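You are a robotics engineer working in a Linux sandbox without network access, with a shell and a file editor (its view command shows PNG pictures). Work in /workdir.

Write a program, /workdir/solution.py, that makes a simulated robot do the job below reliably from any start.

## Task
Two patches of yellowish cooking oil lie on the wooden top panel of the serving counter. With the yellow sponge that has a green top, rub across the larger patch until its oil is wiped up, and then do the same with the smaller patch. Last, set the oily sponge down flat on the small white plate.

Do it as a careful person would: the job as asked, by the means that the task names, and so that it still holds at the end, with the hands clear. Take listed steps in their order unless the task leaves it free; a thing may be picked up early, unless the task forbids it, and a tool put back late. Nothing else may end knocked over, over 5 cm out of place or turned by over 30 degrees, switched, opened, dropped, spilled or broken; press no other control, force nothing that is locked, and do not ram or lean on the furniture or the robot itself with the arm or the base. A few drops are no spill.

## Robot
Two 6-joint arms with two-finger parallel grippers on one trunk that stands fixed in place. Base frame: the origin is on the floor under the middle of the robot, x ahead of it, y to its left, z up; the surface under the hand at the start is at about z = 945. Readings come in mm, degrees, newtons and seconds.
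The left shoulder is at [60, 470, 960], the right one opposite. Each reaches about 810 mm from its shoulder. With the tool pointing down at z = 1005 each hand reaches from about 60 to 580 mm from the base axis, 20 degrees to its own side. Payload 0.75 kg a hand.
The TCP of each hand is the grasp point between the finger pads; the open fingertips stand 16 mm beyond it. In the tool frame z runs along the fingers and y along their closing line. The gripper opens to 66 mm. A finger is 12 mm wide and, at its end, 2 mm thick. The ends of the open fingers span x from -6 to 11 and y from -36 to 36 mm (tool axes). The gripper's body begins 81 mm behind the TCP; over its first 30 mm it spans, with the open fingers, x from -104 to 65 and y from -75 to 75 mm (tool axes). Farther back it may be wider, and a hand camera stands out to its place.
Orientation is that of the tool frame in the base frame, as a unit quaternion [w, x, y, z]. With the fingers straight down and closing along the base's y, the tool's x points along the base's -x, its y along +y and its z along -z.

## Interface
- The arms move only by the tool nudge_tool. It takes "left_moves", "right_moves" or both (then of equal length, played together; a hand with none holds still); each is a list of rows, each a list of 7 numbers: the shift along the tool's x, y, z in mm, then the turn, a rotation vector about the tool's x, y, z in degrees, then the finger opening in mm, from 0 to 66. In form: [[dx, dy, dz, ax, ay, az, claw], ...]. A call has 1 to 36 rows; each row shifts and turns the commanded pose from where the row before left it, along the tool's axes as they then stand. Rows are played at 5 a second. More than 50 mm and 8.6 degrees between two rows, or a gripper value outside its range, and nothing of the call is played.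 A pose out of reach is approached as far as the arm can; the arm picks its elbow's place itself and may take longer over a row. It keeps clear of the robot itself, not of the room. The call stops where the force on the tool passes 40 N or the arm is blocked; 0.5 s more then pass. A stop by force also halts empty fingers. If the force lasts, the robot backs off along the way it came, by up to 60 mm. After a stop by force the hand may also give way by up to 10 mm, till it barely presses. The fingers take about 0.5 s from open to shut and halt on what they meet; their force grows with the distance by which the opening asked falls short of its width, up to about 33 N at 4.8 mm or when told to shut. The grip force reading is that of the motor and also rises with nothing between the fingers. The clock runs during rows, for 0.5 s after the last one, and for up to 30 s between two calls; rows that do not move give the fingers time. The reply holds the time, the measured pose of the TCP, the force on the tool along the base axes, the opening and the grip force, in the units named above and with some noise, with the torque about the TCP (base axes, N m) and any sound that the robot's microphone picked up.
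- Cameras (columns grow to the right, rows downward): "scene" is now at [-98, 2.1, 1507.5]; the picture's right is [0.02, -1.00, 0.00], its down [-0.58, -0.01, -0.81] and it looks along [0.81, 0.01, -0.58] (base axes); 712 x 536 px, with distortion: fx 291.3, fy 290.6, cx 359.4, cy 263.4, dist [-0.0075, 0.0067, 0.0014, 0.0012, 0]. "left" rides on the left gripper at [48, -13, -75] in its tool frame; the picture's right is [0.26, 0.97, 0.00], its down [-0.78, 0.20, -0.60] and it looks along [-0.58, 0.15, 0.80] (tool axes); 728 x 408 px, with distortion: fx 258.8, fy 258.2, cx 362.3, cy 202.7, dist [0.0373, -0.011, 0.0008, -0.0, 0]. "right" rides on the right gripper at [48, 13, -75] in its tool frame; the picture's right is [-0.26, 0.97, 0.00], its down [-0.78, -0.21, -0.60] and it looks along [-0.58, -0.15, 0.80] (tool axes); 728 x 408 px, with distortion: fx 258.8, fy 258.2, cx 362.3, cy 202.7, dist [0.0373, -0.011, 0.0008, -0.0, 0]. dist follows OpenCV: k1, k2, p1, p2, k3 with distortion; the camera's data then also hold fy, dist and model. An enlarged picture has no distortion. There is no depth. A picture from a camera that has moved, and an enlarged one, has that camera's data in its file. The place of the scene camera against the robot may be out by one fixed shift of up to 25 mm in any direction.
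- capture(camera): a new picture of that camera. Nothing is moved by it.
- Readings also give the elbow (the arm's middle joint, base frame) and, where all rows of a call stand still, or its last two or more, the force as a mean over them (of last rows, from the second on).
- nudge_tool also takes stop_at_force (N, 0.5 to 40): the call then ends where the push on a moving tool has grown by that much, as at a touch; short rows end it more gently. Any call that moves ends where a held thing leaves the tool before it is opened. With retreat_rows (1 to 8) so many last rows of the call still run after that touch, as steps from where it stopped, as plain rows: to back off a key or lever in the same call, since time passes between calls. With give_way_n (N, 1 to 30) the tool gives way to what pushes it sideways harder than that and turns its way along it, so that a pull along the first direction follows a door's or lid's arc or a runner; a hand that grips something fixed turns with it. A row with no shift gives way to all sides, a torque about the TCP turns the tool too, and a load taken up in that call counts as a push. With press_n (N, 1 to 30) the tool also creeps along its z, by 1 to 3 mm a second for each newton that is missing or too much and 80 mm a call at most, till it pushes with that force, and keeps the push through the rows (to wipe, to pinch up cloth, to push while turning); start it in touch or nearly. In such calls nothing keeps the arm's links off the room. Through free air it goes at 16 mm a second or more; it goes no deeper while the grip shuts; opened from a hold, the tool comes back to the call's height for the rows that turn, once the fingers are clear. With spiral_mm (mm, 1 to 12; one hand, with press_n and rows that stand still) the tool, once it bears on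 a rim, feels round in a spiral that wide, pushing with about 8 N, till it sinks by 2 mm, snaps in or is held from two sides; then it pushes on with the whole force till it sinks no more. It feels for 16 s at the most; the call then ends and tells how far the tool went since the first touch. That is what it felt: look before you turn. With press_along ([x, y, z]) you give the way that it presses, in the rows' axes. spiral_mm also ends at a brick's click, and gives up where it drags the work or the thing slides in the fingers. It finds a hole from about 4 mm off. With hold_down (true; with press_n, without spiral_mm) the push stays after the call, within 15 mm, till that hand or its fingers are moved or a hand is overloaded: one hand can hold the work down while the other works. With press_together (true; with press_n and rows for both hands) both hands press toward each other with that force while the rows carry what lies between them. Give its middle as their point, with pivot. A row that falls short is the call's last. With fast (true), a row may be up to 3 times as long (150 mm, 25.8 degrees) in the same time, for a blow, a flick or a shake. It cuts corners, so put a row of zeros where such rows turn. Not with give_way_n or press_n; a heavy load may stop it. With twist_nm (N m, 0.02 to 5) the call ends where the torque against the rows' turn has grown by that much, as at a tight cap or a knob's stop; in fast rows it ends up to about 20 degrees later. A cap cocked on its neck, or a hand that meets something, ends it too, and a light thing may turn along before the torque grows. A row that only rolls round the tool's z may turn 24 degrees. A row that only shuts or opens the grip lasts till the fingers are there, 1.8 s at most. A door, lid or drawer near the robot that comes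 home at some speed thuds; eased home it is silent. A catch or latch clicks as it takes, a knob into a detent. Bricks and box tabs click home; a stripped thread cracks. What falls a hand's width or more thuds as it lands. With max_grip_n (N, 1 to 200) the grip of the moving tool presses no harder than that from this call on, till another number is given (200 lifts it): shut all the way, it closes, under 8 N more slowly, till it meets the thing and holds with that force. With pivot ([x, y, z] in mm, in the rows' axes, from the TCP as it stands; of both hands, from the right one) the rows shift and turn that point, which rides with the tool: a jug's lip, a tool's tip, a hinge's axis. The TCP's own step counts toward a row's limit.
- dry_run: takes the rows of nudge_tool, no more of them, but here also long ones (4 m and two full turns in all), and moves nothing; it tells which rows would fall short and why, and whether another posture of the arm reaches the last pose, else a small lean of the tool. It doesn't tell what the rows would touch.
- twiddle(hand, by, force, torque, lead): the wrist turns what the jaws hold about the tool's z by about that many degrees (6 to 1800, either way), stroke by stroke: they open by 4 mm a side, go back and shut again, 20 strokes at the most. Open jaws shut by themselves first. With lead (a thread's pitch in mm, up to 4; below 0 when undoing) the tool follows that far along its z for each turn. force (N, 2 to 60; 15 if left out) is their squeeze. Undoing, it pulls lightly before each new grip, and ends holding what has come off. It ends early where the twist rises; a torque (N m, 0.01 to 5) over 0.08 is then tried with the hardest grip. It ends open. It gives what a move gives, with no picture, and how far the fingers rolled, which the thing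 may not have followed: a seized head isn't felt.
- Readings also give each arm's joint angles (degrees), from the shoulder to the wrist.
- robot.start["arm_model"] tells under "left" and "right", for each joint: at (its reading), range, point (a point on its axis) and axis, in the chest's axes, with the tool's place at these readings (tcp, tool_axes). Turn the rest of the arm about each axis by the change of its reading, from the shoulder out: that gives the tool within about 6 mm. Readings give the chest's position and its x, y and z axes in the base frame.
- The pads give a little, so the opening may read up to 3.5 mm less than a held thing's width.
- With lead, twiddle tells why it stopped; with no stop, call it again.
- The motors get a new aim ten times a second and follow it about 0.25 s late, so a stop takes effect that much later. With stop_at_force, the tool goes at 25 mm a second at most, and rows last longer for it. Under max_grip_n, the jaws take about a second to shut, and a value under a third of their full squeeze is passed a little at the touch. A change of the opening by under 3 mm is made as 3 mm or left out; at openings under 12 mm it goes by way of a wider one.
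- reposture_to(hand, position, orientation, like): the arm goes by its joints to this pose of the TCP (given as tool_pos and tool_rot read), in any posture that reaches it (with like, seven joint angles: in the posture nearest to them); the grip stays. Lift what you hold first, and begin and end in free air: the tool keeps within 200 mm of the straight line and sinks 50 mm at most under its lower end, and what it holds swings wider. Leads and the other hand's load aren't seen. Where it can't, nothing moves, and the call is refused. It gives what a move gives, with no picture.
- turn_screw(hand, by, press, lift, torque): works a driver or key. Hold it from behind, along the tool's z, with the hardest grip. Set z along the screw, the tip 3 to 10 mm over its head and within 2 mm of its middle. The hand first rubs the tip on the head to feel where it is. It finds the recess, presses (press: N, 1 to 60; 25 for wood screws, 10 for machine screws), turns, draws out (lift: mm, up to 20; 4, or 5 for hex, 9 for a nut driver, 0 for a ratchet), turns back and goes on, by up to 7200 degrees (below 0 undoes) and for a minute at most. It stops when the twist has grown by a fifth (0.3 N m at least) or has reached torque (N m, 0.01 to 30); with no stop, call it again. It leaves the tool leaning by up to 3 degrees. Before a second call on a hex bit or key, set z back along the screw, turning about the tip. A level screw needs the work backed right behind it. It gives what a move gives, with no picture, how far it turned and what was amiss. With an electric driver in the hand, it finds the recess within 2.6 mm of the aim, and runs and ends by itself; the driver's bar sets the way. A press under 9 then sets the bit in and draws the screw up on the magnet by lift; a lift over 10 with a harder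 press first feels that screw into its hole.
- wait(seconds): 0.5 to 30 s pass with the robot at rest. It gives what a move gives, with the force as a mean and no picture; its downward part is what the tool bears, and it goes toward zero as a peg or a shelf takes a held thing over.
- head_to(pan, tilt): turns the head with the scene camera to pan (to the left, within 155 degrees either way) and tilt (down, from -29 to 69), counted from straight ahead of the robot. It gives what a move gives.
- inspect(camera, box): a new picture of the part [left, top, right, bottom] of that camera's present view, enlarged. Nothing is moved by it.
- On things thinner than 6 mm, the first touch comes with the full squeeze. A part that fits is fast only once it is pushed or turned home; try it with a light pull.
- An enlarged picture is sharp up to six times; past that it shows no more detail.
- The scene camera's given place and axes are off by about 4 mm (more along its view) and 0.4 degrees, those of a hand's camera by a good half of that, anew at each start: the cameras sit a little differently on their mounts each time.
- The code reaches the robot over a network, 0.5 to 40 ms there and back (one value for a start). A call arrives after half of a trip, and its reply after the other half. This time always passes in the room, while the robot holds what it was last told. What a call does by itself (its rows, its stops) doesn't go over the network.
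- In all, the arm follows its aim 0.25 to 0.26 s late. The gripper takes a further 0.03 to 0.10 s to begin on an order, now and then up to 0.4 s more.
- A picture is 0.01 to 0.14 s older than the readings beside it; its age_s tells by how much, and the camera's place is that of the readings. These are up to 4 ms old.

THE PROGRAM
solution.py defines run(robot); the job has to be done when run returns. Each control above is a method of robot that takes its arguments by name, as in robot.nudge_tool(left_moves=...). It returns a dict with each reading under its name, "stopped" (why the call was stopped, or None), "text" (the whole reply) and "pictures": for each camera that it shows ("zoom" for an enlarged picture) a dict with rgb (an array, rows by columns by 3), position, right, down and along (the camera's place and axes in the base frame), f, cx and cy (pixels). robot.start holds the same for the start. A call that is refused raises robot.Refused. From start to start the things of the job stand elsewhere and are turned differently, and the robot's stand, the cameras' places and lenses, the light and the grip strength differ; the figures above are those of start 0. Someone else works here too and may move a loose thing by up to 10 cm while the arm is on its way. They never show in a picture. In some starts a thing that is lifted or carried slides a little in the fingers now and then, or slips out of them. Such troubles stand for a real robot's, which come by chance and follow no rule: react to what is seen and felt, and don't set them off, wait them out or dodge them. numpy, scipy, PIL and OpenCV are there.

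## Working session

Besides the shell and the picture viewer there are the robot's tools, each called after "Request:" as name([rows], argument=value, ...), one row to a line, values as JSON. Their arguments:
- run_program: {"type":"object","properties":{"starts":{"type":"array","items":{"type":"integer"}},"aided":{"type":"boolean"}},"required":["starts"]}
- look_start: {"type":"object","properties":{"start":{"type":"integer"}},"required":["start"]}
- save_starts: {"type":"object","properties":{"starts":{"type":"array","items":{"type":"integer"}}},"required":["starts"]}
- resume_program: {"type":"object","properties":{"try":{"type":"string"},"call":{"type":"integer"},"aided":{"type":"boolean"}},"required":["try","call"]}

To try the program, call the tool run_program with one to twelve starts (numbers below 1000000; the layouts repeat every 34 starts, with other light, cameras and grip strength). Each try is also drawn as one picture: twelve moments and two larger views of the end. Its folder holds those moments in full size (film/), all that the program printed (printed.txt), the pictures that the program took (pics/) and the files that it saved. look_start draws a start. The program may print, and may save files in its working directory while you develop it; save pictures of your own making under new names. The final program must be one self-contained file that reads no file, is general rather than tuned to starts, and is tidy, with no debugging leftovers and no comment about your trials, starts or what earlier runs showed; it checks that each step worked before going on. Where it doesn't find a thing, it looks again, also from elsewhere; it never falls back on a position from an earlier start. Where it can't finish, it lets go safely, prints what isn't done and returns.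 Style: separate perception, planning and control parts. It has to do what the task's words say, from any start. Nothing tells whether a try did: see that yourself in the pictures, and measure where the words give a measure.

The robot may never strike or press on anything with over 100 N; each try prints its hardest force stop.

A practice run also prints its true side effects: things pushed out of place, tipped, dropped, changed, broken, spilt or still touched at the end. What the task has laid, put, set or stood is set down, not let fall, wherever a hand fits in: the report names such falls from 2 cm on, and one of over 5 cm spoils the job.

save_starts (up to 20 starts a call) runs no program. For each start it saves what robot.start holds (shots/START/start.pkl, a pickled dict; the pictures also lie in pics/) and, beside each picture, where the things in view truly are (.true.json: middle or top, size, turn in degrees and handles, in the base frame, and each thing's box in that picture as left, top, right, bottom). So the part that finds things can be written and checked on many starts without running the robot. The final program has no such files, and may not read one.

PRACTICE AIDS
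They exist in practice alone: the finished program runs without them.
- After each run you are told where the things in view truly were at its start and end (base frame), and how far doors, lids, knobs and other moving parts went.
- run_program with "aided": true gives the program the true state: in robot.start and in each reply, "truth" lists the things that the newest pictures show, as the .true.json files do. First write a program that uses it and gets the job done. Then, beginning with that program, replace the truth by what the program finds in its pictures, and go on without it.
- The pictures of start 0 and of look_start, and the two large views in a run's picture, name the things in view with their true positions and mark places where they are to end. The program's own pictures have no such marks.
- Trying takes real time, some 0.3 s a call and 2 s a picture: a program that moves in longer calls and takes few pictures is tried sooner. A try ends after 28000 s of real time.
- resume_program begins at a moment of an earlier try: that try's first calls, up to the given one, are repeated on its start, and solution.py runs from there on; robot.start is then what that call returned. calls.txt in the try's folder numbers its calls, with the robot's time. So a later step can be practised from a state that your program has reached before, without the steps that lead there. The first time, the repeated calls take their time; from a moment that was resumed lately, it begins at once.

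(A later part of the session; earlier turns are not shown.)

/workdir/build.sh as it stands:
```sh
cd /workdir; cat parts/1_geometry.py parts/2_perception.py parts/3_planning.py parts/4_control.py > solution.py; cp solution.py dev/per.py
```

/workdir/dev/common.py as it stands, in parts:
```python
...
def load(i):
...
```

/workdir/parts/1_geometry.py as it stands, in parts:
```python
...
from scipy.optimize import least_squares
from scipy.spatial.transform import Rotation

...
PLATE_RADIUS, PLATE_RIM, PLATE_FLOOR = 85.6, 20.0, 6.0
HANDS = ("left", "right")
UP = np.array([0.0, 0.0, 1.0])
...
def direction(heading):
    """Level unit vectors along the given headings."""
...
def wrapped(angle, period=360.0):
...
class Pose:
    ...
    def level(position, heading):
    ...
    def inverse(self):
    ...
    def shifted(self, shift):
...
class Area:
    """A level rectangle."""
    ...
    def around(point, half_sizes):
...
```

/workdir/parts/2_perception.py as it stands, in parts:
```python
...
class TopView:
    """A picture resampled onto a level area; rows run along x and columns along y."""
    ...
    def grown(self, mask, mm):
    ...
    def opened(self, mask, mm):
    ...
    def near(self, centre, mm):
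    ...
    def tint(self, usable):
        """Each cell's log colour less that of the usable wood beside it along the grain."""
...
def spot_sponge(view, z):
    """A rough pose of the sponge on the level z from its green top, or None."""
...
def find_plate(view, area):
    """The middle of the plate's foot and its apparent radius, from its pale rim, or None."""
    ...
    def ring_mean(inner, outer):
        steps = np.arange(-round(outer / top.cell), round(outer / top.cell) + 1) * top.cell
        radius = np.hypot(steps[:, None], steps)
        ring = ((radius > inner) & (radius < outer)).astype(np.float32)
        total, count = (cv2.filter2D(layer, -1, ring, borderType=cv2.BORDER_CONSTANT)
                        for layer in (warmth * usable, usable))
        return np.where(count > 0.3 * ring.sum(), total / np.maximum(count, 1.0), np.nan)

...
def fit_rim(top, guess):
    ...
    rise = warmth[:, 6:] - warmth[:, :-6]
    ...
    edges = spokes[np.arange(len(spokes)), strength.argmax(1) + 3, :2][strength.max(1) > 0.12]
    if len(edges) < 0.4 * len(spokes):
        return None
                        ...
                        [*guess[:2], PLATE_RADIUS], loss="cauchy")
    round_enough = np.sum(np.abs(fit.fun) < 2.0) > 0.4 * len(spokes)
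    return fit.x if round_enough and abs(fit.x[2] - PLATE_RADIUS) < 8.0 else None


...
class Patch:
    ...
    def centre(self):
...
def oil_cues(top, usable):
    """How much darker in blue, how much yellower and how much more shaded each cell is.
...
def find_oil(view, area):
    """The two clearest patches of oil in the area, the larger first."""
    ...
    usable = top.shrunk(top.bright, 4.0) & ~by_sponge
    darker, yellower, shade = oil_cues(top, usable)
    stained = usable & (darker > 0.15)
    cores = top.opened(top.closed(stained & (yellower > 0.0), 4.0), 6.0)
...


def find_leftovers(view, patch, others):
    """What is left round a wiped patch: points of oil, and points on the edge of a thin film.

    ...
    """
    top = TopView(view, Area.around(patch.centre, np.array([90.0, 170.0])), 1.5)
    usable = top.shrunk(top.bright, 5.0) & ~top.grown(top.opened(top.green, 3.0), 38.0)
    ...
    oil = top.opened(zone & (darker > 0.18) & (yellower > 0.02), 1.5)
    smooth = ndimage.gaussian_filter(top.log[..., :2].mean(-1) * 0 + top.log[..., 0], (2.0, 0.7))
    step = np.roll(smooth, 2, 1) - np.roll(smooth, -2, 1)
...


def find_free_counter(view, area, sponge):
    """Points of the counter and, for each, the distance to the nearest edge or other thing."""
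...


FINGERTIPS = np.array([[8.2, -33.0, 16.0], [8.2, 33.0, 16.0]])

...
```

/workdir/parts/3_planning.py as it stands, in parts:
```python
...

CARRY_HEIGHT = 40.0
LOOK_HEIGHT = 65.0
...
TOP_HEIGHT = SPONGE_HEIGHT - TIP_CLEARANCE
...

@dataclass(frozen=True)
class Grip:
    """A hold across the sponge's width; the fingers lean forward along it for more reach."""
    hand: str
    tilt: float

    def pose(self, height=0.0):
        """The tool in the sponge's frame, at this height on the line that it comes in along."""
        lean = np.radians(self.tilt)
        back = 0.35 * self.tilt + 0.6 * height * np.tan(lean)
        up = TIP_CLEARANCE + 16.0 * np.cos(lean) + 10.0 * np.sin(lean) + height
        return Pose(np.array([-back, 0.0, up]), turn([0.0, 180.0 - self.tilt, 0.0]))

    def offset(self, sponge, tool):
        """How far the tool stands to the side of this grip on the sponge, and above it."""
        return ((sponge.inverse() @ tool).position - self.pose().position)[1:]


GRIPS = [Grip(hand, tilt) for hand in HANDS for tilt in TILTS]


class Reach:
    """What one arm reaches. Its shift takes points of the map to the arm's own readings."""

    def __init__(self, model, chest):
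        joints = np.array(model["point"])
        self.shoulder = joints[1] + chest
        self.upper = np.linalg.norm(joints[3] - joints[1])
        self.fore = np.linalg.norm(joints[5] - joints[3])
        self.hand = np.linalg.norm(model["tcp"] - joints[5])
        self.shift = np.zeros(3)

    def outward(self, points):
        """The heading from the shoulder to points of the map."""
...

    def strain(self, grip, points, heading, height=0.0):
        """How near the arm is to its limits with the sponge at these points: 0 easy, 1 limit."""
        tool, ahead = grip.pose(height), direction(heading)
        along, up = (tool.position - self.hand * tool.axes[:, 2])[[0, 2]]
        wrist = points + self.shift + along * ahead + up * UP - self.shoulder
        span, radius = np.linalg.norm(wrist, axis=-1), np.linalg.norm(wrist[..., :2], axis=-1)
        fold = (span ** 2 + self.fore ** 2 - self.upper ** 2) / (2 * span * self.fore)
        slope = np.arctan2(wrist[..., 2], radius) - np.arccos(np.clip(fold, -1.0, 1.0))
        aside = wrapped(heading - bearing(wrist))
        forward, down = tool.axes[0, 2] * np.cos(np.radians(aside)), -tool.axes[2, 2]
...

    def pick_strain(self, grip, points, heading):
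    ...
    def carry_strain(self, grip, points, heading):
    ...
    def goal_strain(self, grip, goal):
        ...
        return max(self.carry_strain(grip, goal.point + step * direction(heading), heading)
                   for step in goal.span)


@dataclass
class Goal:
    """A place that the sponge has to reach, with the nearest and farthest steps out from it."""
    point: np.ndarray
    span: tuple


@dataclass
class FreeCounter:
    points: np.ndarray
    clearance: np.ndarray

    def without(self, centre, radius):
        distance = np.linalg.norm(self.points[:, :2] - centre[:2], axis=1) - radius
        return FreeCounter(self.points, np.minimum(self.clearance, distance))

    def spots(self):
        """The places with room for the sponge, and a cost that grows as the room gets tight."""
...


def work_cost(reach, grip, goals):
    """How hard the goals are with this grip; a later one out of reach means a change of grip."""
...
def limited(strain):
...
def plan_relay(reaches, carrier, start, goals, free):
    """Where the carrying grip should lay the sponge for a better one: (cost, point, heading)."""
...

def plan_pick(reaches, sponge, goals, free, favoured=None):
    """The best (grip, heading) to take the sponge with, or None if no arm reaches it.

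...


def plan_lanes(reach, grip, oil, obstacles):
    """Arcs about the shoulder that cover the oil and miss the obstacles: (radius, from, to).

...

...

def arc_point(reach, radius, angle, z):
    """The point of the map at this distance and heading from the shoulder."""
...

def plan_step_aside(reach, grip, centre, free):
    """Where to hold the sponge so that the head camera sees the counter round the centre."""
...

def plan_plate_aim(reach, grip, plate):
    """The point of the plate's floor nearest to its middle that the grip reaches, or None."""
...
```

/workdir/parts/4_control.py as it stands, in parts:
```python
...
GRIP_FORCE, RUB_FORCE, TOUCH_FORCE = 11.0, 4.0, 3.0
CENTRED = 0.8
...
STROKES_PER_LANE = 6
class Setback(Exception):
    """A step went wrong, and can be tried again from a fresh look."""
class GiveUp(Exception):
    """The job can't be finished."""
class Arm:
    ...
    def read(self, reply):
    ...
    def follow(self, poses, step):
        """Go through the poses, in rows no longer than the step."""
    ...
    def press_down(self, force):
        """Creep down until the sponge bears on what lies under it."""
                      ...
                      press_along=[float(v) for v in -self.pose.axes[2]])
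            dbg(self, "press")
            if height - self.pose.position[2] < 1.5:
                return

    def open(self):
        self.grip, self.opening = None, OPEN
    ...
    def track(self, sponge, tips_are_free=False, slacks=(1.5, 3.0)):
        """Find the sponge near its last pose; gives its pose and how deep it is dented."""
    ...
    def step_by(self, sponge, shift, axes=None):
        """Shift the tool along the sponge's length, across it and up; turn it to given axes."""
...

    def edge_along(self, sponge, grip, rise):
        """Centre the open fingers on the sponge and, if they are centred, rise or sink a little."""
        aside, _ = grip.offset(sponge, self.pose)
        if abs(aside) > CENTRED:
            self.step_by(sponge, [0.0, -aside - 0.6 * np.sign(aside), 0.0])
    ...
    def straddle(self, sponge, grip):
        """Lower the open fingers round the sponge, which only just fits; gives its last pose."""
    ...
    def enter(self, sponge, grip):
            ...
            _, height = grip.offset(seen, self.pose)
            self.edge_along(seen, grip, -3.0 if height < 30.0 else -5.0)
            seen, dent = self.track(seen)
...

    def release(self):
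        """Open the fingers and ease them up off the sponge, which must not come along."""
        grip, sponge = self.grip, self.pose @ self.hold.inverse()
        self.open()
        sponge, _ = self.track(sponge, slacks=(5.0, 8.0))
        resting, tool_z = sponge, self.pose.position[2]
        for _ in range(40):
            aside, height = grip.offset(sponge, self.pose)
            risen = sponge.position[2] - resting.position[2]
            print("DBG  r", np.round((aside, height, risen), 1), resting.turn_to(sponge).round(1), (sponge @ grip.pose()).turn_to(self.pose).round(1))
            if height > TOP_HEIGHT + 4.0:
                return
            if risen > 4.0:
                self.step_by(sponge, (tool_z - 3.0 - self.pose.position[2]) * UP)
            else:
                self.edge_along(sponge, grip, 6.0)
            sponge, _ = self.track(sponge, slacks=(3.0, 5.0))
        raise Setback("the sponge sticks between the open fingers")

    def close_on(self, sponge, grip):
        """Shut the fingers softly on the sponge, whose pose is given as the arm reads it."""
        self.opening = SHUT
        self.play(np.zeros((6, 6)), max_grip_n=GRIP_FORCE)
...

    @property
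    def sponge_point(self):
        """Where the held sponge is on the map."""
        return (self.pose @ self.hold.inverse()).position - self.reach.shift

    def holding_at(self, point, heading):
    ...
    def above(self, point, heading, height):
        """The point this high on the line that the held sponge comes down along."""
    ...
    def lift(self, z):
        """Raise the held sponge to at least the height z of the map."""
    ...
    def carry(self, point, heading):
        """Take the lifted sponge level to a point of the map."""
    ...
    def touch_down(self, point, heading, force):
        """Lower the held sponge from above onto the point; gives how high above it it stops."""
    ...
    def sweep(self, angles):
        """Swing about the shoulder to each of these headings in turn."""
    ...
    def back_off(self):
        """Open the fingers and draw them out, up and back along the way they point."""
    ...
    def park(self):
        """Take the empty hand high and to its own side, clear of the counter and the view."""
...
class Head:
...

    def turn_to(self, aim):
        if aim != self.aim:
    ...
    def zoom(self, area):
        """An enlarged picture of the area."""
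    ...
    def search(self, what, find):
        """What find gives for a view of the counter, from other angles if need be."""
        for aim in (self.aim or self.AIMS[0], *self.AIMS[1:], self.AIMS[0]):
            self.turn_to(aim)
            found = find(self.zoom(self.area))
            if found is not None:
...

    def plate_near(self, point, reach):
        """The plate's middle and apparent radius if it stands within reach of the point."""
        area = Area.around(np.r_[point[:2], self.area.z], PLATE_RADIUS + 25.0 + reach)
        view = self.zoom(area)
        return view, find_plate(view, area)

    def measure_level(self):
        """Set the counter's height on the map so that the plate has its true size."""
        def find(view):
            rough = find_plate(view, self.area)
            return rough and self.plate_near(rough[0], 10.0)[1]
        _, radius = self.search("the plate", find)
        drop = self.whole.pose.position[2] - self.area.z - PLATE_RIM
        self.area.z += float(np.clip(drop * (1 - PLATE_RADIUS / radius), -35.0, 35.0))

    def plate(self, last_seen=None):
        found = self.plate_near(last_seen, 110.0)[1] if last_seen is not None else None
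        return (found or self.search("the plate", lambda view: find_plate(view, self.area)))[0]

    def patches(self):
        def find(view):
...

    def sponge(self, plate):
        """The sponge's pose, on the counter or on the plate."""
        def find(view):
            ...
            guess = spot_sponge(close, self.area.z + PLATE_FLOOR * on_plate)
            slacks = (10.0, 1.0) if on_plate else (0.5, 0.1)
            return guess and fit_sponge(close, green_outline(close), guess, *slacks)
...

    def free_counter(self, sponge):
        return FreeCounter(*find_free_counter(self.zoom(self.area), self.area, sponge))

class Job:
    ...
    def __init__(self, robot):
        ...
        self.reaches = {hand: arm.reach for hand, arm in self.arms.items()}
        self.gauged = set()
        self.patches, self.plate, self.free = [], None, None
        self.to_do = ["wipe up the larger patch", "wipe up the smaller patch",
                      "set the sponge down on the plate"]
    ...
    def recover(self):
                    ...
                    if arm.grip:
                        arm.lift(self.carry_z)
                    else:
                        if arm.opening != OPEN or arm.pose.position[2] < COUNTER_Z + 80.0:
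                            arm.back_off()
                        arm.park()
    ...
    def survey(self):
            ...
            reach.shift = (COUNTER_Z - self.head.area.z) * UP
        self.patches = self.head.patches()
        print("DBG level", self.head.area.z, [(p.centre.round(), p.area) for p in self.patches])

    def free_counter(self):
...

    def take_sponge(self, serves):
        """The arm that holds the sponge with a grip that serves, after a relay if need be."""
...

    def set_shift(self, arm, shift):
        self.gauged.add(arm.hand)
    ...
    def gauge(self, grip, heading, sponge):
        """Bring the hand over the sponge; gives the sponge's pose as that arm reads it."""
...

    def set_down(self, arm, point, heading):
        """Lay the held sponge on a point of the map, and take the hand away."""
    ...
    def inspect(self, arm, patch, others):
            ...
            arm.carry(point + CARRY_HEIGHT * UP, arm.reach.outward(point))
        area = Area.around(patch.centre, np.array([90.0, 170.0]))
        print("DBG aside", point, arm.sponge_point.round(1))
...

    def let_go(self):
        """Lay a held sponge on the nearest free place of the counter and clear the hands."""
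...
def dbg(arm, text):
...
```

```bash
cd /workdir && python3 - <<'E'
p='parts/2_perception.py'; s=open(p).read()
a=s.index("def find_free_counter"); b=s.index("FINGERTIPS =")
s=s[:a]+'''def find_free_counter(view, area, sponge, plate):
    """Points of the counter and, for each, the distance to the nearest edge or foreign thing."""
    top = TopView(view, area, 4.0)
    grey, wood = np.percentile(top.warmth[top.bright], [3, 80])
    free = top.bright & ~top.opened(top.warmth < grey + 0.3 * (wood - grey), 12.0)
    free &= top.tint(free)[..., 0] > -0.3
    free |= top.near(sponge, 66.0) | top.grown(top.green, 16.0)
    free |= top.near(plate, PLATE_RADIUS + 36.0)
    clearance = ndimage.distance_transform_edt(np.pad(free, 1))[1:-1, 1:-1] * top.cell
    return top.points[::2, ::2].reshape(-1, 3), clearance[::2, ::2].ravel()


'''+s[b:]
s=s.replace("ndimage.gaussian_filter(top.log[..., :2].mean(-1) * 0 + top.log[..., 0], (2.0, 0.7))","ndimage.gaussian_filter(top.log[..., 0], (2.0, 0.7))")
s=s.replace("    darker, yellower, shade = oil_cues(top, usable)\n    oil =","    darker, yellower, _ = oil_cues(top, usable)\n    oil =")
s=s.replace("count > 0.3 * ring.sum()","count > 0.2 * ring.sum()")
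s=s.replace("if len(edges) < 0.4 * len(spokes):","if len(edges) < 0.28 * len(spokes):").replace("< 2.0) > 0.4 * len(spokes)","< 2.0) > 0.28 * len(spokes)")
open(p,'w').write(s)

p='parts/1_geometry.py'; s=open(p).read()
s=s.replace("from scipy.spatial.transform import Rotation","from scipy.spatial import cKDTree\nfrom scipy.spatial.transform import Rotation")
open(p,'w').write(s)

p='parts/3_planning.py'; s=open(p).read()
s=s.replace("CARRY_HEIGHT = 40.0","CARRY_HEIGHT, HIGH_CARRY_HEIGHT = 36.0, 60.0")
s=s.replace('''    def strain(self, grip, points, heading, height=0.0):
        """How near the arm is to its limits with the sponge at these points: 0 easy, 1 limit."""
        tool, ahead = grip.pose(height), direction(heading)
        along, up = (tool.position - self.hand * tool.axes[:, 2])[[0, 2]]
        wrist = points + self.shift + along * ahead + up * UP - self.shoulder
        span, radius = np.linalg.norm(wrist, axis=-1), np.linalg.norm(wrist[..., :2], axis=-1)
        fold = (span ** 2 + self.fore ** 2 - self.upper ** 2) / (2 * span * self.fore)
        slope = np.arctan2(wrist[..., 2], radius) - np.arccos(np.clip(fold, -1.0, 1.0))
''','''    def posture(self, tool, points, heading):
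        """The wrist's place from the shoulder, and the forearm's slope in radians."""
        along, up = (tool.position - self.hand * tool.axes[:, 2])[[0, 2]]
        wrist = points + self.shift + along * direction(heading) + up * UP - self.shoulder
        span = np.linalg.norm(wrist, axis=-1)
        fold = (span ** 2 + self.fore ** 2 - self.upper ** 2) / (2 * span * self.fore)
        return wrist, np.arcsin(wrist[..., 2] / span) - np.arccos(np.clip(fold, -1.0, 1.0))

    def strain(self, grip, points, heading, height=0.0):
        """How near the arm is to its limits with the sponge at these points: 0 easy, 1 limit."""
        tool = grip.pose(height)
        wrist, slope = self.posture(tool, points, heading)
        span, radius = np.linalg.norm(wrist, axis=-1), np.linalg.norm(wrist[..., :2], axis=-1)
''')
s=s.replace('''                   for step in goal.span)

''','''                   for step in goal.span)

    def view_clearance(self, grip, points, eye, centre):
        """How far round the centre the eye sees the counter, with the sponge over these points."""
        heading = self.outward(points)
        wrist, slope = self.posture(grip.pose(CARRY_HEIGHT), points, heading)
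        forearm = np.cos(slope)[:, None] * direction(heading) + np.sin(slope)[:, None] * UP
        base = self.shoulder - self.shift
        joints = (points + CARRY_HEIGHT * UP, base + wrist, base + wrist - self.fore * forearm)
        clearance = np.inf
        for link, widths in enumerate(((55.0, 80.0, 110.0, 90.0), (60.0, 55.0, 55.0, 55.0, 55.0))):
            for share, width in zip(np.linspace(0.0, 1.0, len(widths)), widths):
                ray = joints[link] + share * (joints[link + 1] - joints[link]) - eye
                scale = (centre[2] - eye[2]) / ray[:, 2]
                cast = np.linalg.norm(eye + ray * scale[:, None] - centre, axis=1)
                clearance = np.minimum(clearance, cast - width * scale)
        return clearance

''')
s=s.replace('''    def spots(self):''','''    def is_passable(self, start, end):
        """Whether nothing stands in the way of a sponge carried low from start to end."""
        way = np.linspace(start[:2], end[:2], 30)
        return self.clearance[cKDTree(self.points[:, :2]).query(way)[1]].min() > 50.0

    def spots(self):''')
a=s.index("def plan_pick"); b=s.index("def plan_lanes")
s=s[:a]+'''@dataclass(frozen=True)
class Pick:
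    grip: Grip
    heading: float
    for_relay: bool


def plan_pick(reaches, sponge, goals, free, relay_cost, favoured):
    """The best way to take the sponge, or None if no arm reaches it.

    The grip serves the goals itself, or else carries the sponge to where another can.
    """
    best, lowest = None, np.inf
    for for_relay in (False, True):
        for grip in GRIPS:
            reach = reaches[grip.hand]
            strain, heading = min((reach.pick_strain(grip, sponge.position, heading), heading)
                                  for heading in wrapped(sponge.heading + np.array([0.0, 180.0])))
            cost = 0.5 * limited(strain) + 0.3 * (grip.hand != favoured)
            if not for_relay:
                cost += work_cost(reach, grip, goals)
            elif cost + relay_cost < lowest:
                cost += relay_cost + grip.tilt / 200.0 + plan_relay(
                    reaches, grip, sponge.position, goals, free)[0]
            else:
                continue
            if cost < lowest:
                best, lowest = Pick(grip, heading, for_relay), cost
    return best


'''+s[b:]
a=s.index("def plan_step_aside"); b=s.index("def plan_plate_aim")
s=s[:a]+'''def plan_step_aside(reach, grip, start, eye, centre, radius, free):
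    """Where to hold the sponge so that the eye sees the counter that far round the centre."""
    points = free.points
    hidden = np.maximum(0.0, radius - reach.view_clearance(grip, points, eye, centre))
    cost = (limited(reach.carry_strain(grip, points, reach.outward(points)) + 0.1)
            + hidden / 15.0 + np.maximum(0.0, 75.0 - free.clearance) / 20.0
            + np.linalg.norm(points - start, axis=1) / 200.0)
    return points[cost.argmin()]


'''+s[b:]
open(p,'w').write(s)

p='parts/4_control.py'; s=open(p).read()
a=s.index("    def release(self):"); b=s.index("    def close_on(")
s=s[:a]+'''    def release(self):
        """Open the fingers and ease them up off the sponge, which must not come along."""
        self.unload()
        grip, sponge = self.grip, self.pose @ self.hold.inverse()
        self.open()
        sponge, _ = self.track(sponge, slacks=(5.0, 8.0))
        resting, tool_z = sponge, self.pose.position[2]
        for step in range(45):
            aside, height = grip.offset(sponge, self.pose)
            risen = sponge.position[2] - resting.position[2]
            print("DBG  r", np.round((aside, height, risen), 1), resting.turn_to(sponge).round(1), (sponge @ grip.pose()).turn_to(self.pose).round(1))
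            if height > TOP_HEIGHT + 4.0 and risen < 4.0:
                return
            if risen >= 4.0:
                self.step_by(sponge, (tool_z - self.pose.position[2]) * UP,
                             resting.axes @ grip.pose().axes)
            else:
                self.edge_along(sponge, grip, 6.0, CENTRED if step % 4 < 3 else np.inf)
            sponge, _ = self.track(sponge, slacks=(3.0, 5.0))
        raise Setback("the sponge sticks between the open fingers")

'''+s[b:]
s=s.replace("def edge_along(self, sponge, grip, rise):","def edge_along(self, sponge, grip, rise, tolerance):").replace("if abs(aside) > CENTRED:","if abs(aside) > tolerance:").replace("-3.0 if height < 30.0 else -5.0)","-3.0 if height < 30.0 else -5.0, CENTRED)")
s=s.replace('''    def open(self):''','''    def unload(self):
        """Take the pressure off: raise the aim until the tool just begins to follow."""
        height = self.pose.position[2]
        for _ in range(10):
            self.follow([self.pose.shifted(3.5 * UP)], 8.0)
            if self.pose.position[2] > height + 1.0:
                return

    def open(self):''')
a=s.index("    def plate_near(self"); b=s.index("    def patches(self):")
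s=s[:a]+'''    def plate_near(self, point, reach):
        """The plate's middle and apparent radius if it shows within reach of the point."""
        area = Area.around(np.r_[point[:2], self.area.z], PLATE_RADIUS + 25.0 + reach)
        return find_plate(self.zoom(area), area)

    def plate(self):
        """The plate's middle and apparent radius."""
        def find(view):
            rough = find_plate(view, self.area)
            return rough and self.plate_near(rough[0], 10.0)
        return self.search("the plate", find)

    def measure_level(self):
        """Set the counter's height on the map so that the plate has its true size."""
        _, radius = self.plate()
        drop = self.eye[2] - self.area.z - PLATE_RIM
        self.area.z += float(np.clip(drop * (1 - PLATE_RADIUS / radius), -35.0, 35.0))

'''+s[b:]
s=s.replace('''    def turn_to(self, aim):''','''    @property
    def eye(self):
        return self.whole.pose.position

    def turn_to(self, aim):''')
s=s.replace("slacks = (10.0, 1.0) if on_plate else (0.5, 0.1)","slacks = (10.0, 5.0) if on_plate else (0.5, 0.5)")
s=s.replace('''    def free_counter(self, sponge):
        return FreeCounter(*find_free_counter(self.zoom(self.area), self.area, sponge))''','''    def free_counter(self, sponge, plate):
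        return FreeCounter(*find_free_counter(self.zoom(self.area), self.area, sponge, plate))''')
s=s.replace("        self.gauged = set()\n","        self.gauged = set()\n        self.relay_cost = 0.9\n")
s=s.replace('''        self.patches = self.head.patches()
''','''        self.plate, _ = self.head.plate()
        self.patches = self.head.patches()
''')
a=s.index("    def take_sponge(self"); b=s.index("    def set_shift(")
s=s[:a]+'''    def locate_plate(self):
        """Find the plate again, moving the hand out of the view if it hides it."""
        found = self.head.plate_near(self.plate, 110.0)
        if found is None and self.holder:
            self.step_aside(self.holder, self.plate, PLATE_RADIUS + 60.0)
        self.plate, _ = found or self.head.plate()

    def take_sponge(self, serves):
        """The arm that holds the sponge with a grip that serves, after a relay if need be."""
        for _ in range(4):
            for_relay = not self.holder and self.pick_up().for_relay
            self.locate_plate()
            if not for_relay and serves(self.holder):
                return self.holder
            self.relay(self.holder)
        raise GiveUp("no grip on the sponge reaches the place")

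    def pick_up(self):
        """Find the sponge, choose a grip and lift it; gives the pick that was made."""
        self.locate_plate()
        sponge = self.head.sponge(self.plate)
        self.free = self.head.free_counter(sponge.position, self.plate)
        pick = None
        for _ in range(4):
            plan = plan_pick(self.reaches, sponge, self.goals, self.free_counter(),
                             self.relay_cost, pick and pick.grip.hand)
            print("DBG plan", plan, sponge.position.round(1), sponge.heading.round(1), self.plate.round(1))
            if plan is None:
                raise GiveUp("the sponge is out of reach")
            if plan == pick:
                break
            if pick and pick.grip.hand != plan.grip.hand:
                self.arms[pick.grip.hand].park()
            pick, seen = plan, self.gauge(plan.grip, plan.heading, sponge)
        arm = self.arms[pick.grip.hand]
        seen = arm.straddle(seen, pick.grip)
        self.set_shift(arm, seen.position - sponge.position)
        arm.close_on(seen, pick.grip)
        dbg(arm, "closed")
        arm.lift(self.head.area.z + CARRY_HEIGHT)
        dbg(arm, "lifted")
        return pick

'''+s[b:]
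a=s.index("    def set_down("); b=s.index("    def let_go(")
s=s[:a]+'''    def carry_over(self, arm, point, heading):
        """Take the sponge to above a point of the map, as low as the things on the way allow."""
        low = self.free.is_passable(arm.sponge_point, point)
        z = self.head.area.z + (CARRY_HEIGHT if low else HIGH_CARRY_HEIGHT)
        if not low: print("DBG high carry")
        arm.lift(z)
        arm.carry(arm.above(point, heading, z - point[2]), heading)

    def step_aside(self, arm, centre, radius):
        """Hold the sponge where the head camera sees the counter that far round the centre."""
        point = plan_step_aside(arm.reach, arm.grip, arm.sponge_point, self.head.eye,
                                centre, radius, self.free)
        self.carry_over(arm, point, arm.reach.outward(point))
        print("DBG aside", (point - centre).round())

    def set_down(self, arm, point, heading, force):
        """Bring the held sponge to bear on a point of the map."""
        height = arm.touch_down(point, heading, force)
        dbg(arm, f"touch {height:.1f} off {(arm.sponge_point - point).round(1)}")
        if height > 12.0:
            raise Setback("the sponge came down on something")

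    def leave(self, arm):
        arm.release()
        dbg(arm, "released")
        arm.back_off()
        arm.park()

    def relay(self, arm):
        """Lay the sponge on the counter where a better grip can take it."""
        _, point, heading = plan_relay(self.reaches, arm.grip, arm.sponge_point, self.goals,
                                       self.free_counter())
        print("DBG relay", point, heading)
        if point is None:
            raise GiveUp("no grip on the sponge reaches the place")
        self.carry_over(arm, point, heading)
        self.set_down(arm, point, heading, TOUCH_FORCE)
        self.leave(arm)
        self.relay_cost += 1.0

    def wipe(self):
        """Rub the first patch, and then what is left of it, until the wood is clean."""
        patch, others = self.patches[0], self.patches[1:]
        oil, film_rounds = patch.points, 0
        for _ in range(7):
            arm = self.take_sponge(lambda arm: self.lanes(arm, oil))
            for lane in self.lanes(arm, oil):
                self.rub(arm, *lane)
            self.step_aside(arm, patch.centre, patch.radius + 70.0)
            oil, film = self.head.leftovers(patch, others)
            print("DBG left", len(oil), len(film))
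            if not len(oil):
                if not len(film) or film_rounds == 2:
                    return
                film_rounds += 1
            oil = np.vstack([oil, film])
        raise GiveUp("some oil does not come off")

    def lanes(self, arm, oil):
        rim = self.plate + PLATE_RADIUS * direction(np.arange(0.0, 360.0, 5.0))
        obstacles = np.vstack([rim, *(patch.points for patch in self.patches[1:])])
        return plan_lanes(arm.reach, arm.grip, oil, obstacles)

    def rub(self, arm, radius, low, high):
        now = arm.reach.outward(arm.sponge_point)
        first, second = sorted((low, high), key=lambda angle: abs(angle - now))
        point = arc_point(arm.reach, radius, first, self.head.area.z)
        self.carry_over(arm, point, first)
        self.set_down(arm, point, first, RUB_FORCE)
        arm.sweep([second, first] * (STROKES_PER_LANE // 2))
        dbg(arm, f"swept {radius:.0f} {np.radians(high - low) * radius:.0f} {(arm.sponge_point - point).round(1)}")

    def lay_on_plate(self):
        arm = self.take_sponge(lambda arm: self.plate_aim(arm) is not None)
        point = self.plate_aim(arm)
        heading = arm.reach.outward(point)
        self.carry_over(arm, point, heading)
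        self.check_plate()
        self.set_down(arm, point, heading, TOUCH_FORCE)
        self.check_plate()
        self.leave(arm)
        self.locate_plate()
        sponge = self.head.sponge(self.plate)
        off = np.linalg.norm((sponge.position - self.plate)[:2])
        slant = np.degrees(np.arccos(sponge.axes[2, 2]))
        print("DBG final", off, slant, (sponge.position - self.plate).round(1))
        if off > 26.0 or slant > 9.0:
            raise Setback("the sponge doesn't lie flat in the plate")

    def plate_aim(self, arm):
        return plan_plate_aim(arm.reach, arm.grip, self.plate)

    def check_plate(self):
        """Make sure that what shows of the plate beside the hand is still in its place."""
        found = self.head.plate_near(self.plate, 110.0)
        print("DBG check", found and (found[0] - self.plate).round(1))
        if found and np.linalg.norm(found[0] - self.plate) > 8.0:
            raise Setback("the plate has been moved")

'''+s[b:]
s=s.replace('''                    arm.lift(self.carry_z)
                    arm.carry(arm.above(point, heading, CARRY_HEIGHT), heading)
                arm.press_down(TOUCH_FORCE)
''','''                    self.carry_over(arm, point, heading)
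                else:
                    point, heading = np.r_[arm.sponge_point[:2], self.head.area.z], arm.pose.heading
                arm.touch_down(point, heading, TOUCH_FORCE)
                arm.release()
''')
s=s.replace('''    @property
    def carry_z(self):
        return self.head.area.z + CARRY_HEIGHT

''','').replace("arm.lift(self.carry_z)","arm.lift(self.head.area.z + CARRY_HEIGHT)")
s=s.replace('''    def sponge(self, plate):''','''    def leftovers(self, patch, others):
        area = Area.around(patch.centre, LEFTOVER_WINDOW)
        return self.search("the wiped place",
                           lambda: find_leftovers(self.zoom(area), area, patch, others))

    def sponge(self, plate):''')
s=s.replace('''"""What find gives for a view of the counter, from other angles if need be."""''','''"""What find gives, with the head turned to other angles if need be."""''')
s=s.replace("found = find(self.zoom(self.area))","found = find()")
s=s.replace("        def find(view):\n            rough = find_plate(view, self.area)","        def find():\n            rough = find_plate(self.zoom(self.area), self.area)")
s=s.replace("        def find(view):\n            patches = find_oil(view, self.area)","        def find():\n            patches = find_oil(self.zoom(self.area), self.area)")
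s=s.replace("        def find(view):\n            rough = spot_sponge(view, self.area.z)","        def find():\n            rough = spot_sponge(self.zoom(self.area), self.area.z)")
s=s.replace("LEFTOVER_WINDOW","np.array([90.0, 170.0])")
s=s.replace('''            dbg(self, "press")\n''','')
open(p,'w').write(s)
p='parts/2_perception.py'; s=open(p).read()
s=s.replace("def find_leftovers(view, patch, others):","def find_leftovers(view, area, patch, others):").replace("TopView(view, Area.around(patch.centre, np.array([90.0, 170.0])), 1.5)","TopView(view, area, 1.5)")
open(p,'w').write(s)
E
sh build.sh; cd dev; cat > t5.py <<'E'
from t1 import *
import pickle
lay=pickle.load(open('layouts.pkl','rb'))
np.set_printoptions(precision=0,suppress=True,linewidth=200)
eye=np.array([-110,0,1485.])
for i in range(34):
    d,th=load(i); L=lay[i]; z=np.array([1,1,0]); Z=945*UP
    reaches={h:Reach(d['arm_model'][h],np.array(d['chest position'])) for h in HANDS}
    big,small,pl=(L[k]*z+Z for k in('big','small','plate'))
    X,Y=np.meshgrid(np.arange(180,860,8.),np.arange(-520,420,8.),indexing='ij'); P=np.c_[X.ravel(),Y.ravel(),np.full(X.size,945.)]
    f0=FreeCounter(P,P[:,0]-(big[0]-105)).without(np.array(th['nail brush']['centre']),50); free=f0.without(pl,85).without(big,45).without(small,35)
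    goals=[Goal(big,(-16,16)),Goal(small,(-16,16)),Goal(pl+6*UP,(-8,))]
    t=time.time(); sp=Pose.level(L['sponge']*z+Z,L['yaw']); k=plan_pick(reaches,sp,goals,free,.9,None); g,h=k.grip,k.heading; t=time.time()-t
    txt=f'{i} {g.hand} {g.tilt:.0f} h{h:.0f} s{reaches[g.hand].pick_strain(g,sp.position,h):.2f}'
    if k.for_relay:
        c,p,hh=plan_relay(reaches,g,sp.position,goals,free); sp=Pose.level(p,hh); k=plan_pick(reaches,sp,goals,free,1.9,None); g,h=k.grip,k.heading
        txt+=f' -> {p[:2]} {hh:.0f} {g.hand} {g.tilt:.0f} h{h:.0f} s{reaches[g.hand].pick_strain(g,sp.position,h):.2f} {k.for_relay}'
    r=reaches[g.hand]; out=[]
    for c,rad in((big,105),(small,95),(pl,145)):
        a=plan_step_aside(r,g,c if rad<140 else small,eye,c,rad,f0); out.append((*(a-c)[:2].round().astype(int).tolist(),int(r.view_clearance(g,a[None],eye,c)[0])))
    print(txt,['%.2f'%r.goal_strain(g,x) for x in goals],out,f0.is_passable(small,pl),'%.1fs'%t)
E
python3 t5.py
```

```text
0 left 38 h6 s0.03 ['0.66', '0.50', '0.90'] [(121, -45, 107), (102, 76, 99), (-243, 115, 147)] True 2.0s
1 left 38 h4 s0.02 -> [316.   0.] -119 right 10 h61 s0.55 False ['0.00', '0.12', '0.07'] [(107, -62, 106), (96, -53, 96), (-149, -143, 147)] True 1.9s
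2 left 45 h-79 s0.13 ['0.91', '0.92', '0.59'] [(126, -10, 111), (83, 95, 94), (111, 114, 150)] True 0.8s
3 right 20 h107 s0.90 ['0.00', '0.16', '0.29'] [(125, -9, 106), (98, -56, 96), (-187, -130, 146)] True 0.0s
4 left 38 h-42 s0.24 -> [316. -56.] -97 right 10 h83 s0.12 False ['0.00', '0.34', '0.54'] [(98, -74, 105), (79, -73, 95), (-224, -115, 145)] True 0.7s
5 left 38 h-67 s0.00 ['0.70', '0.31', '0.68'] [(119, -61, 111), (100, 60, 94), (-238, 104, 146)] True 0.0s
6 right 38 h55 s0.30 ['0.78', '0.86', '0.79'] [(123, 132, 109), (72, -91, 97), (-285, -216, 286)] True 2.5s
7 left 45 h11 s0.10 ['0.89', '0.98', '0.61'] [(127, -7, 111), (84, 98, 95), (72, 160, 156)] True 0.8s
8 right 20 h79 s0.06 ['0.00', '0.59', '0.49'] [(111, -51, 105), (92, -58, 96), (-218, -111, 145)] True 0.0s
9 right 20 h30 s0.43 ['0.00', '0.41', '0.35'] [(114, -36, 105), (95, -51, 97), (-180, -131, 148)] True 0.0s
10 right 10 h-3 s0.95 ['0.00', '0.36', '0.53'] [(107, -61, 105), (96, -52, 95), (-207, -120, 145)] True 0.5s
11 right 38 h48 s0.27 ['0.68', '0.80', '0.77'] [(113, 54, 106), (110, 39, 97), (-278, -70, 150)] True 0.2s
12 left 20 h-18 s0.13 ['0.00', '0.41', '0.48'] [(119, 35, 105), (84, 92, 96), (-190, 134, 148)] True 0.0s
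13 left 38 h-7 s0.00 -> [372.   0.] -99 right 30 h81 s0.01 False ['0.34', '0.60', '0.22'] [(107, 78, 106), (104, -25, 96), (-200, -159, 186)] True 1.2s
14 left 10 h-63 s0.00 -> [324. 104.] -115 right 38 h65 s0.18 False ['0.77', '0.79', '0.73'] [(122, 113, 111), (119, 26, 100), (-224, -239, 260)] True 1.6s
15 left 38 h12 s0.00 ['0.50', '0.85', '1.47'] [(108, 46, 106), (57, 119, 99), (-32, 191, 145)] True 1.2s
16 right 30 h8 s0.90 ['0.15', '0.32', '1.43'] [(103, -60, 105), (108, 37, 97), (-178, -237, 230)] True 1.8s
17 left 30 h-34 s0.54 ['0.16', '0.81', '0.05'] [(119, 39, 105), (60, 120, 94), (-200, 121, 147)] True 0.8s
18 right 20 h1 s0.77 ['0.00', '0.34', '0.00'] [(117, -26, 105), (82, -65, 94), (-132, -155, 147)] True 0.0s
19 right 38 h79 s0.74 ['0.76', '0.79', '0.52'] [(123, 113, 111), (56, -102, 95), (-243, -46, 146)] True 2.2s
20 right 30 h96 s0.13 ['0.29', '0.34', '0.04'] [(117, 41, 105), (106, 58, 95), (-190, -121, 145)] True 0.0s
21 left 38 h-6 s0.01 ['0.63', '0.58', '0.27'] [(121, -32, 105), (94, 89, 98), (-232, 97, 147)] True 0.0s
22 left 38 h46 s0.67 ['0.67', '0.47', '0.26'] [(123, -52, 108), (104, 69, 96), (-266, 55, 144)] True 0.5s
23 left 50 h-10 s0.17 -> [396.  40.] -123 right 20 h57 s0.81 False ['0.00', '0.00', '1.94'] [(88, -92, 109), (93, -51, 95), (-298, -126, 147)] True 0.8s
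24 left 38 h-123 s0.50 ['0.67', '0.48', '0.65'] [(122, -56, 107), (103, 73, 97), (-205, 130, 148)] True 0.9s
25 left 20 h-71 s0.00 -> [308.  56.] -115 right 30 h65 s0.02 False ['0.34', '0.76', '0.76'] [(111, 77, 106), (84, -74, 96), (-217, -210, 234)] True 2.0s
26 left 45 h17 s0.12 ['0.96', '0.55', '0.79'] [(112, -28, 105), (85, 77, 96), (15, 174, 150)] True 0.6s
27 left 30 h-29 s0.00 -> [364.  24.] -97 right 30 h83 s0.16 False ['0.33', '0.52', '0.04'] [(117, 54, 106), (114, 15, 97), (-230, -88, 147)] True 1.1s
28 left 38 h13 s0.19 ['0.67', '0.45', '0.24'] [(121, -59, 106), (102, 70, 94), (-241, 92, 148)] True 0.9s
29 left 38 h-31 s0.06 -> [364.  -8.] -98 right 30 h82 s0.00 False ['0.32', '0.52', '0.76'] [(117, 43, 104), (106, -20, 95), (-189, -254, 256)] True 1.4s
30 right 38 h125 s0.97 ['0.78', '0.79', '0.50'] [(124, 120, 109), (65, -95, 95), (-238, -55, 145)] True 1.6s
31 left 38 h-3 s0.28 ['0.78', '0.51', '0.69'] [(118, -136, 106), (115, 1, 94), (-293, 66, 146)] True 1.0s
32 left 45 h-42 s0.94 ['0.94', '0.63', '0.91'] [(115, -17, 106), (80, 88, 97), (2, 174, 146)] True 0.6s
33 right 30 h68 s0.67 ['0.26', '0.34', '0.27'] [(125, 4, 108), (106, 61, 96), (-252, -83, 146)] True 0.0s
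```

```bash
cd /workdir/dev; cat > t9.py <<'E'
from t1 import *
import pickle
lay=pickle.load(open('layouts.pkl','rb'))
np.set_printoptions(precision=2,suppress=True,linewidth=200)
for i in (15,16,23):
    d,th=load(i); L=lay[i]; z=np.array([1,1,0]); Z=945*UP
    reaches={h:Reach(d['arm_model'][h],np.array(d['chest position'])) for h in HANDS}
    big,small,pl=(L[k]*z+Z for k in('big','small','plate')); print(i,L['sponge'],big,small,pl)
    goals=[Goal(big,(-16,16)),Goal(small,(-16,16)),Goal(pl+6*UP,(-8,))]
    for h in HANDS:
        r=reaches[h]; print(h,[np.linalg.norm((g.point-r.shoulder)[:2]).round() for g in goals])
        for t in (20,30,38,45,50,55,60): print('  ',t,np.array([r.goal_strain(Grip(h,t),g) for g in goals]))
print(r.upper,r.fore,r.hand,r.shoulder,d['arm_model']['left']['range'])
E
python3 t9.py
```

```text
15 [469. 272. 968.] [464.14  58.15 945.  ] [467.14 -78.85 945.  ] [644. -23. 945.]
left [np.float64(577.0), np.float64(683.0), np.float64(764.0)]
   20 [0.56 1.64 2.26]
   30 [0.09 1.18 1.8 ]
   38 [0.5  0.85 1.47]
   45 [0.97 0.58 1.2 ]
   50 [1.3  0.85 1.02]
   55 [1.64 1.2  0.85]
   60 [2.45 1.56 0.98]
right [np.float64(665.0), np.float64(565.0), np.float64(736.0)]
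   20 [1.46 0.43 1.96]
   30 [0.99 0.03 1.5 ]
   38 [0.66 0.55 1.17]
   45 [0.59 1.01 0.9 ]
   50 [0.94 1.34 0.71]
   55 [1.3  1.68 0.76]
   60 [1.65 2.45 1.17]
16 [404.  41. 968.] [429.29 -92.26 945.  ] [ 432.29 -229.26  945.  ] [614.   5. 945.]
left [np.float64(673.0), np.float64(792.0), np.float64(723.0)]
   20 [1.53 2.78 1.83]
   30 [1.06 2.33 1.36]
   38 [0.73 2.01 1.04]
   45 [0.55 1.74 0.76]
   50 [0.91 1.57 0.58]
   55 [1.26 1.4  0.86]
   60 [1.61 1.25 1.24]
right [np.float64(528.0), np.float64(443.0), np.float64(730.0)]
   20 [0.07 0.   1.9 ]
   30 [0.15 0.32 1.43]
   38 [0.65 0.79 1.11]
   45 [1.1  1.22 0.84]
   50 [1.43 1.54 0.65]
   55 [1.77 2.45 0.81]
   60 [2.45 2.45 1.21]
23 [556.  53. 968.] [411.82 -92.26 945.  ] [ 414.82 -229.26  945.  ] [ 702. -114.  945.]
left [np.float64(663.0), np.float64(784.0), np.float64(868.0)]
   20 [1.44 2.7  3.35]
   30 [0.97 2.25 2.91]
   38 [0.63 1.93 2.59]
   45 [0.6  1.66 2.32]
   50 [0.96 1.48 2.14]
   55 [1.31 1.31 1.98]
   60 [1.66 1.16 1.82]
right [np.float64(516.0), np.float64(429.0), np.float64(734.0)]
   20 [0.   0.   1.94]
   30 [0.18 0.33 1.48]
   38 [0.68 0.8  1.15]
   45 [1.13 1.22 0.88]
   50 [1.46 1.54 0.7 ]
   55 [1.8  2.45 0.77]
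   60 [2.45 2.45 1.18]
305.8796658818627 300.07867301759387 199.71234313381837 [  60.  -470.   960.1] [[-175.0, 175.0], [-104.0, 70.0], [0.0, 0.0], [2.0, 178.0], [-175.0, 175.0], [-105.0, 126.0], [-175.0, 175.0]]
```

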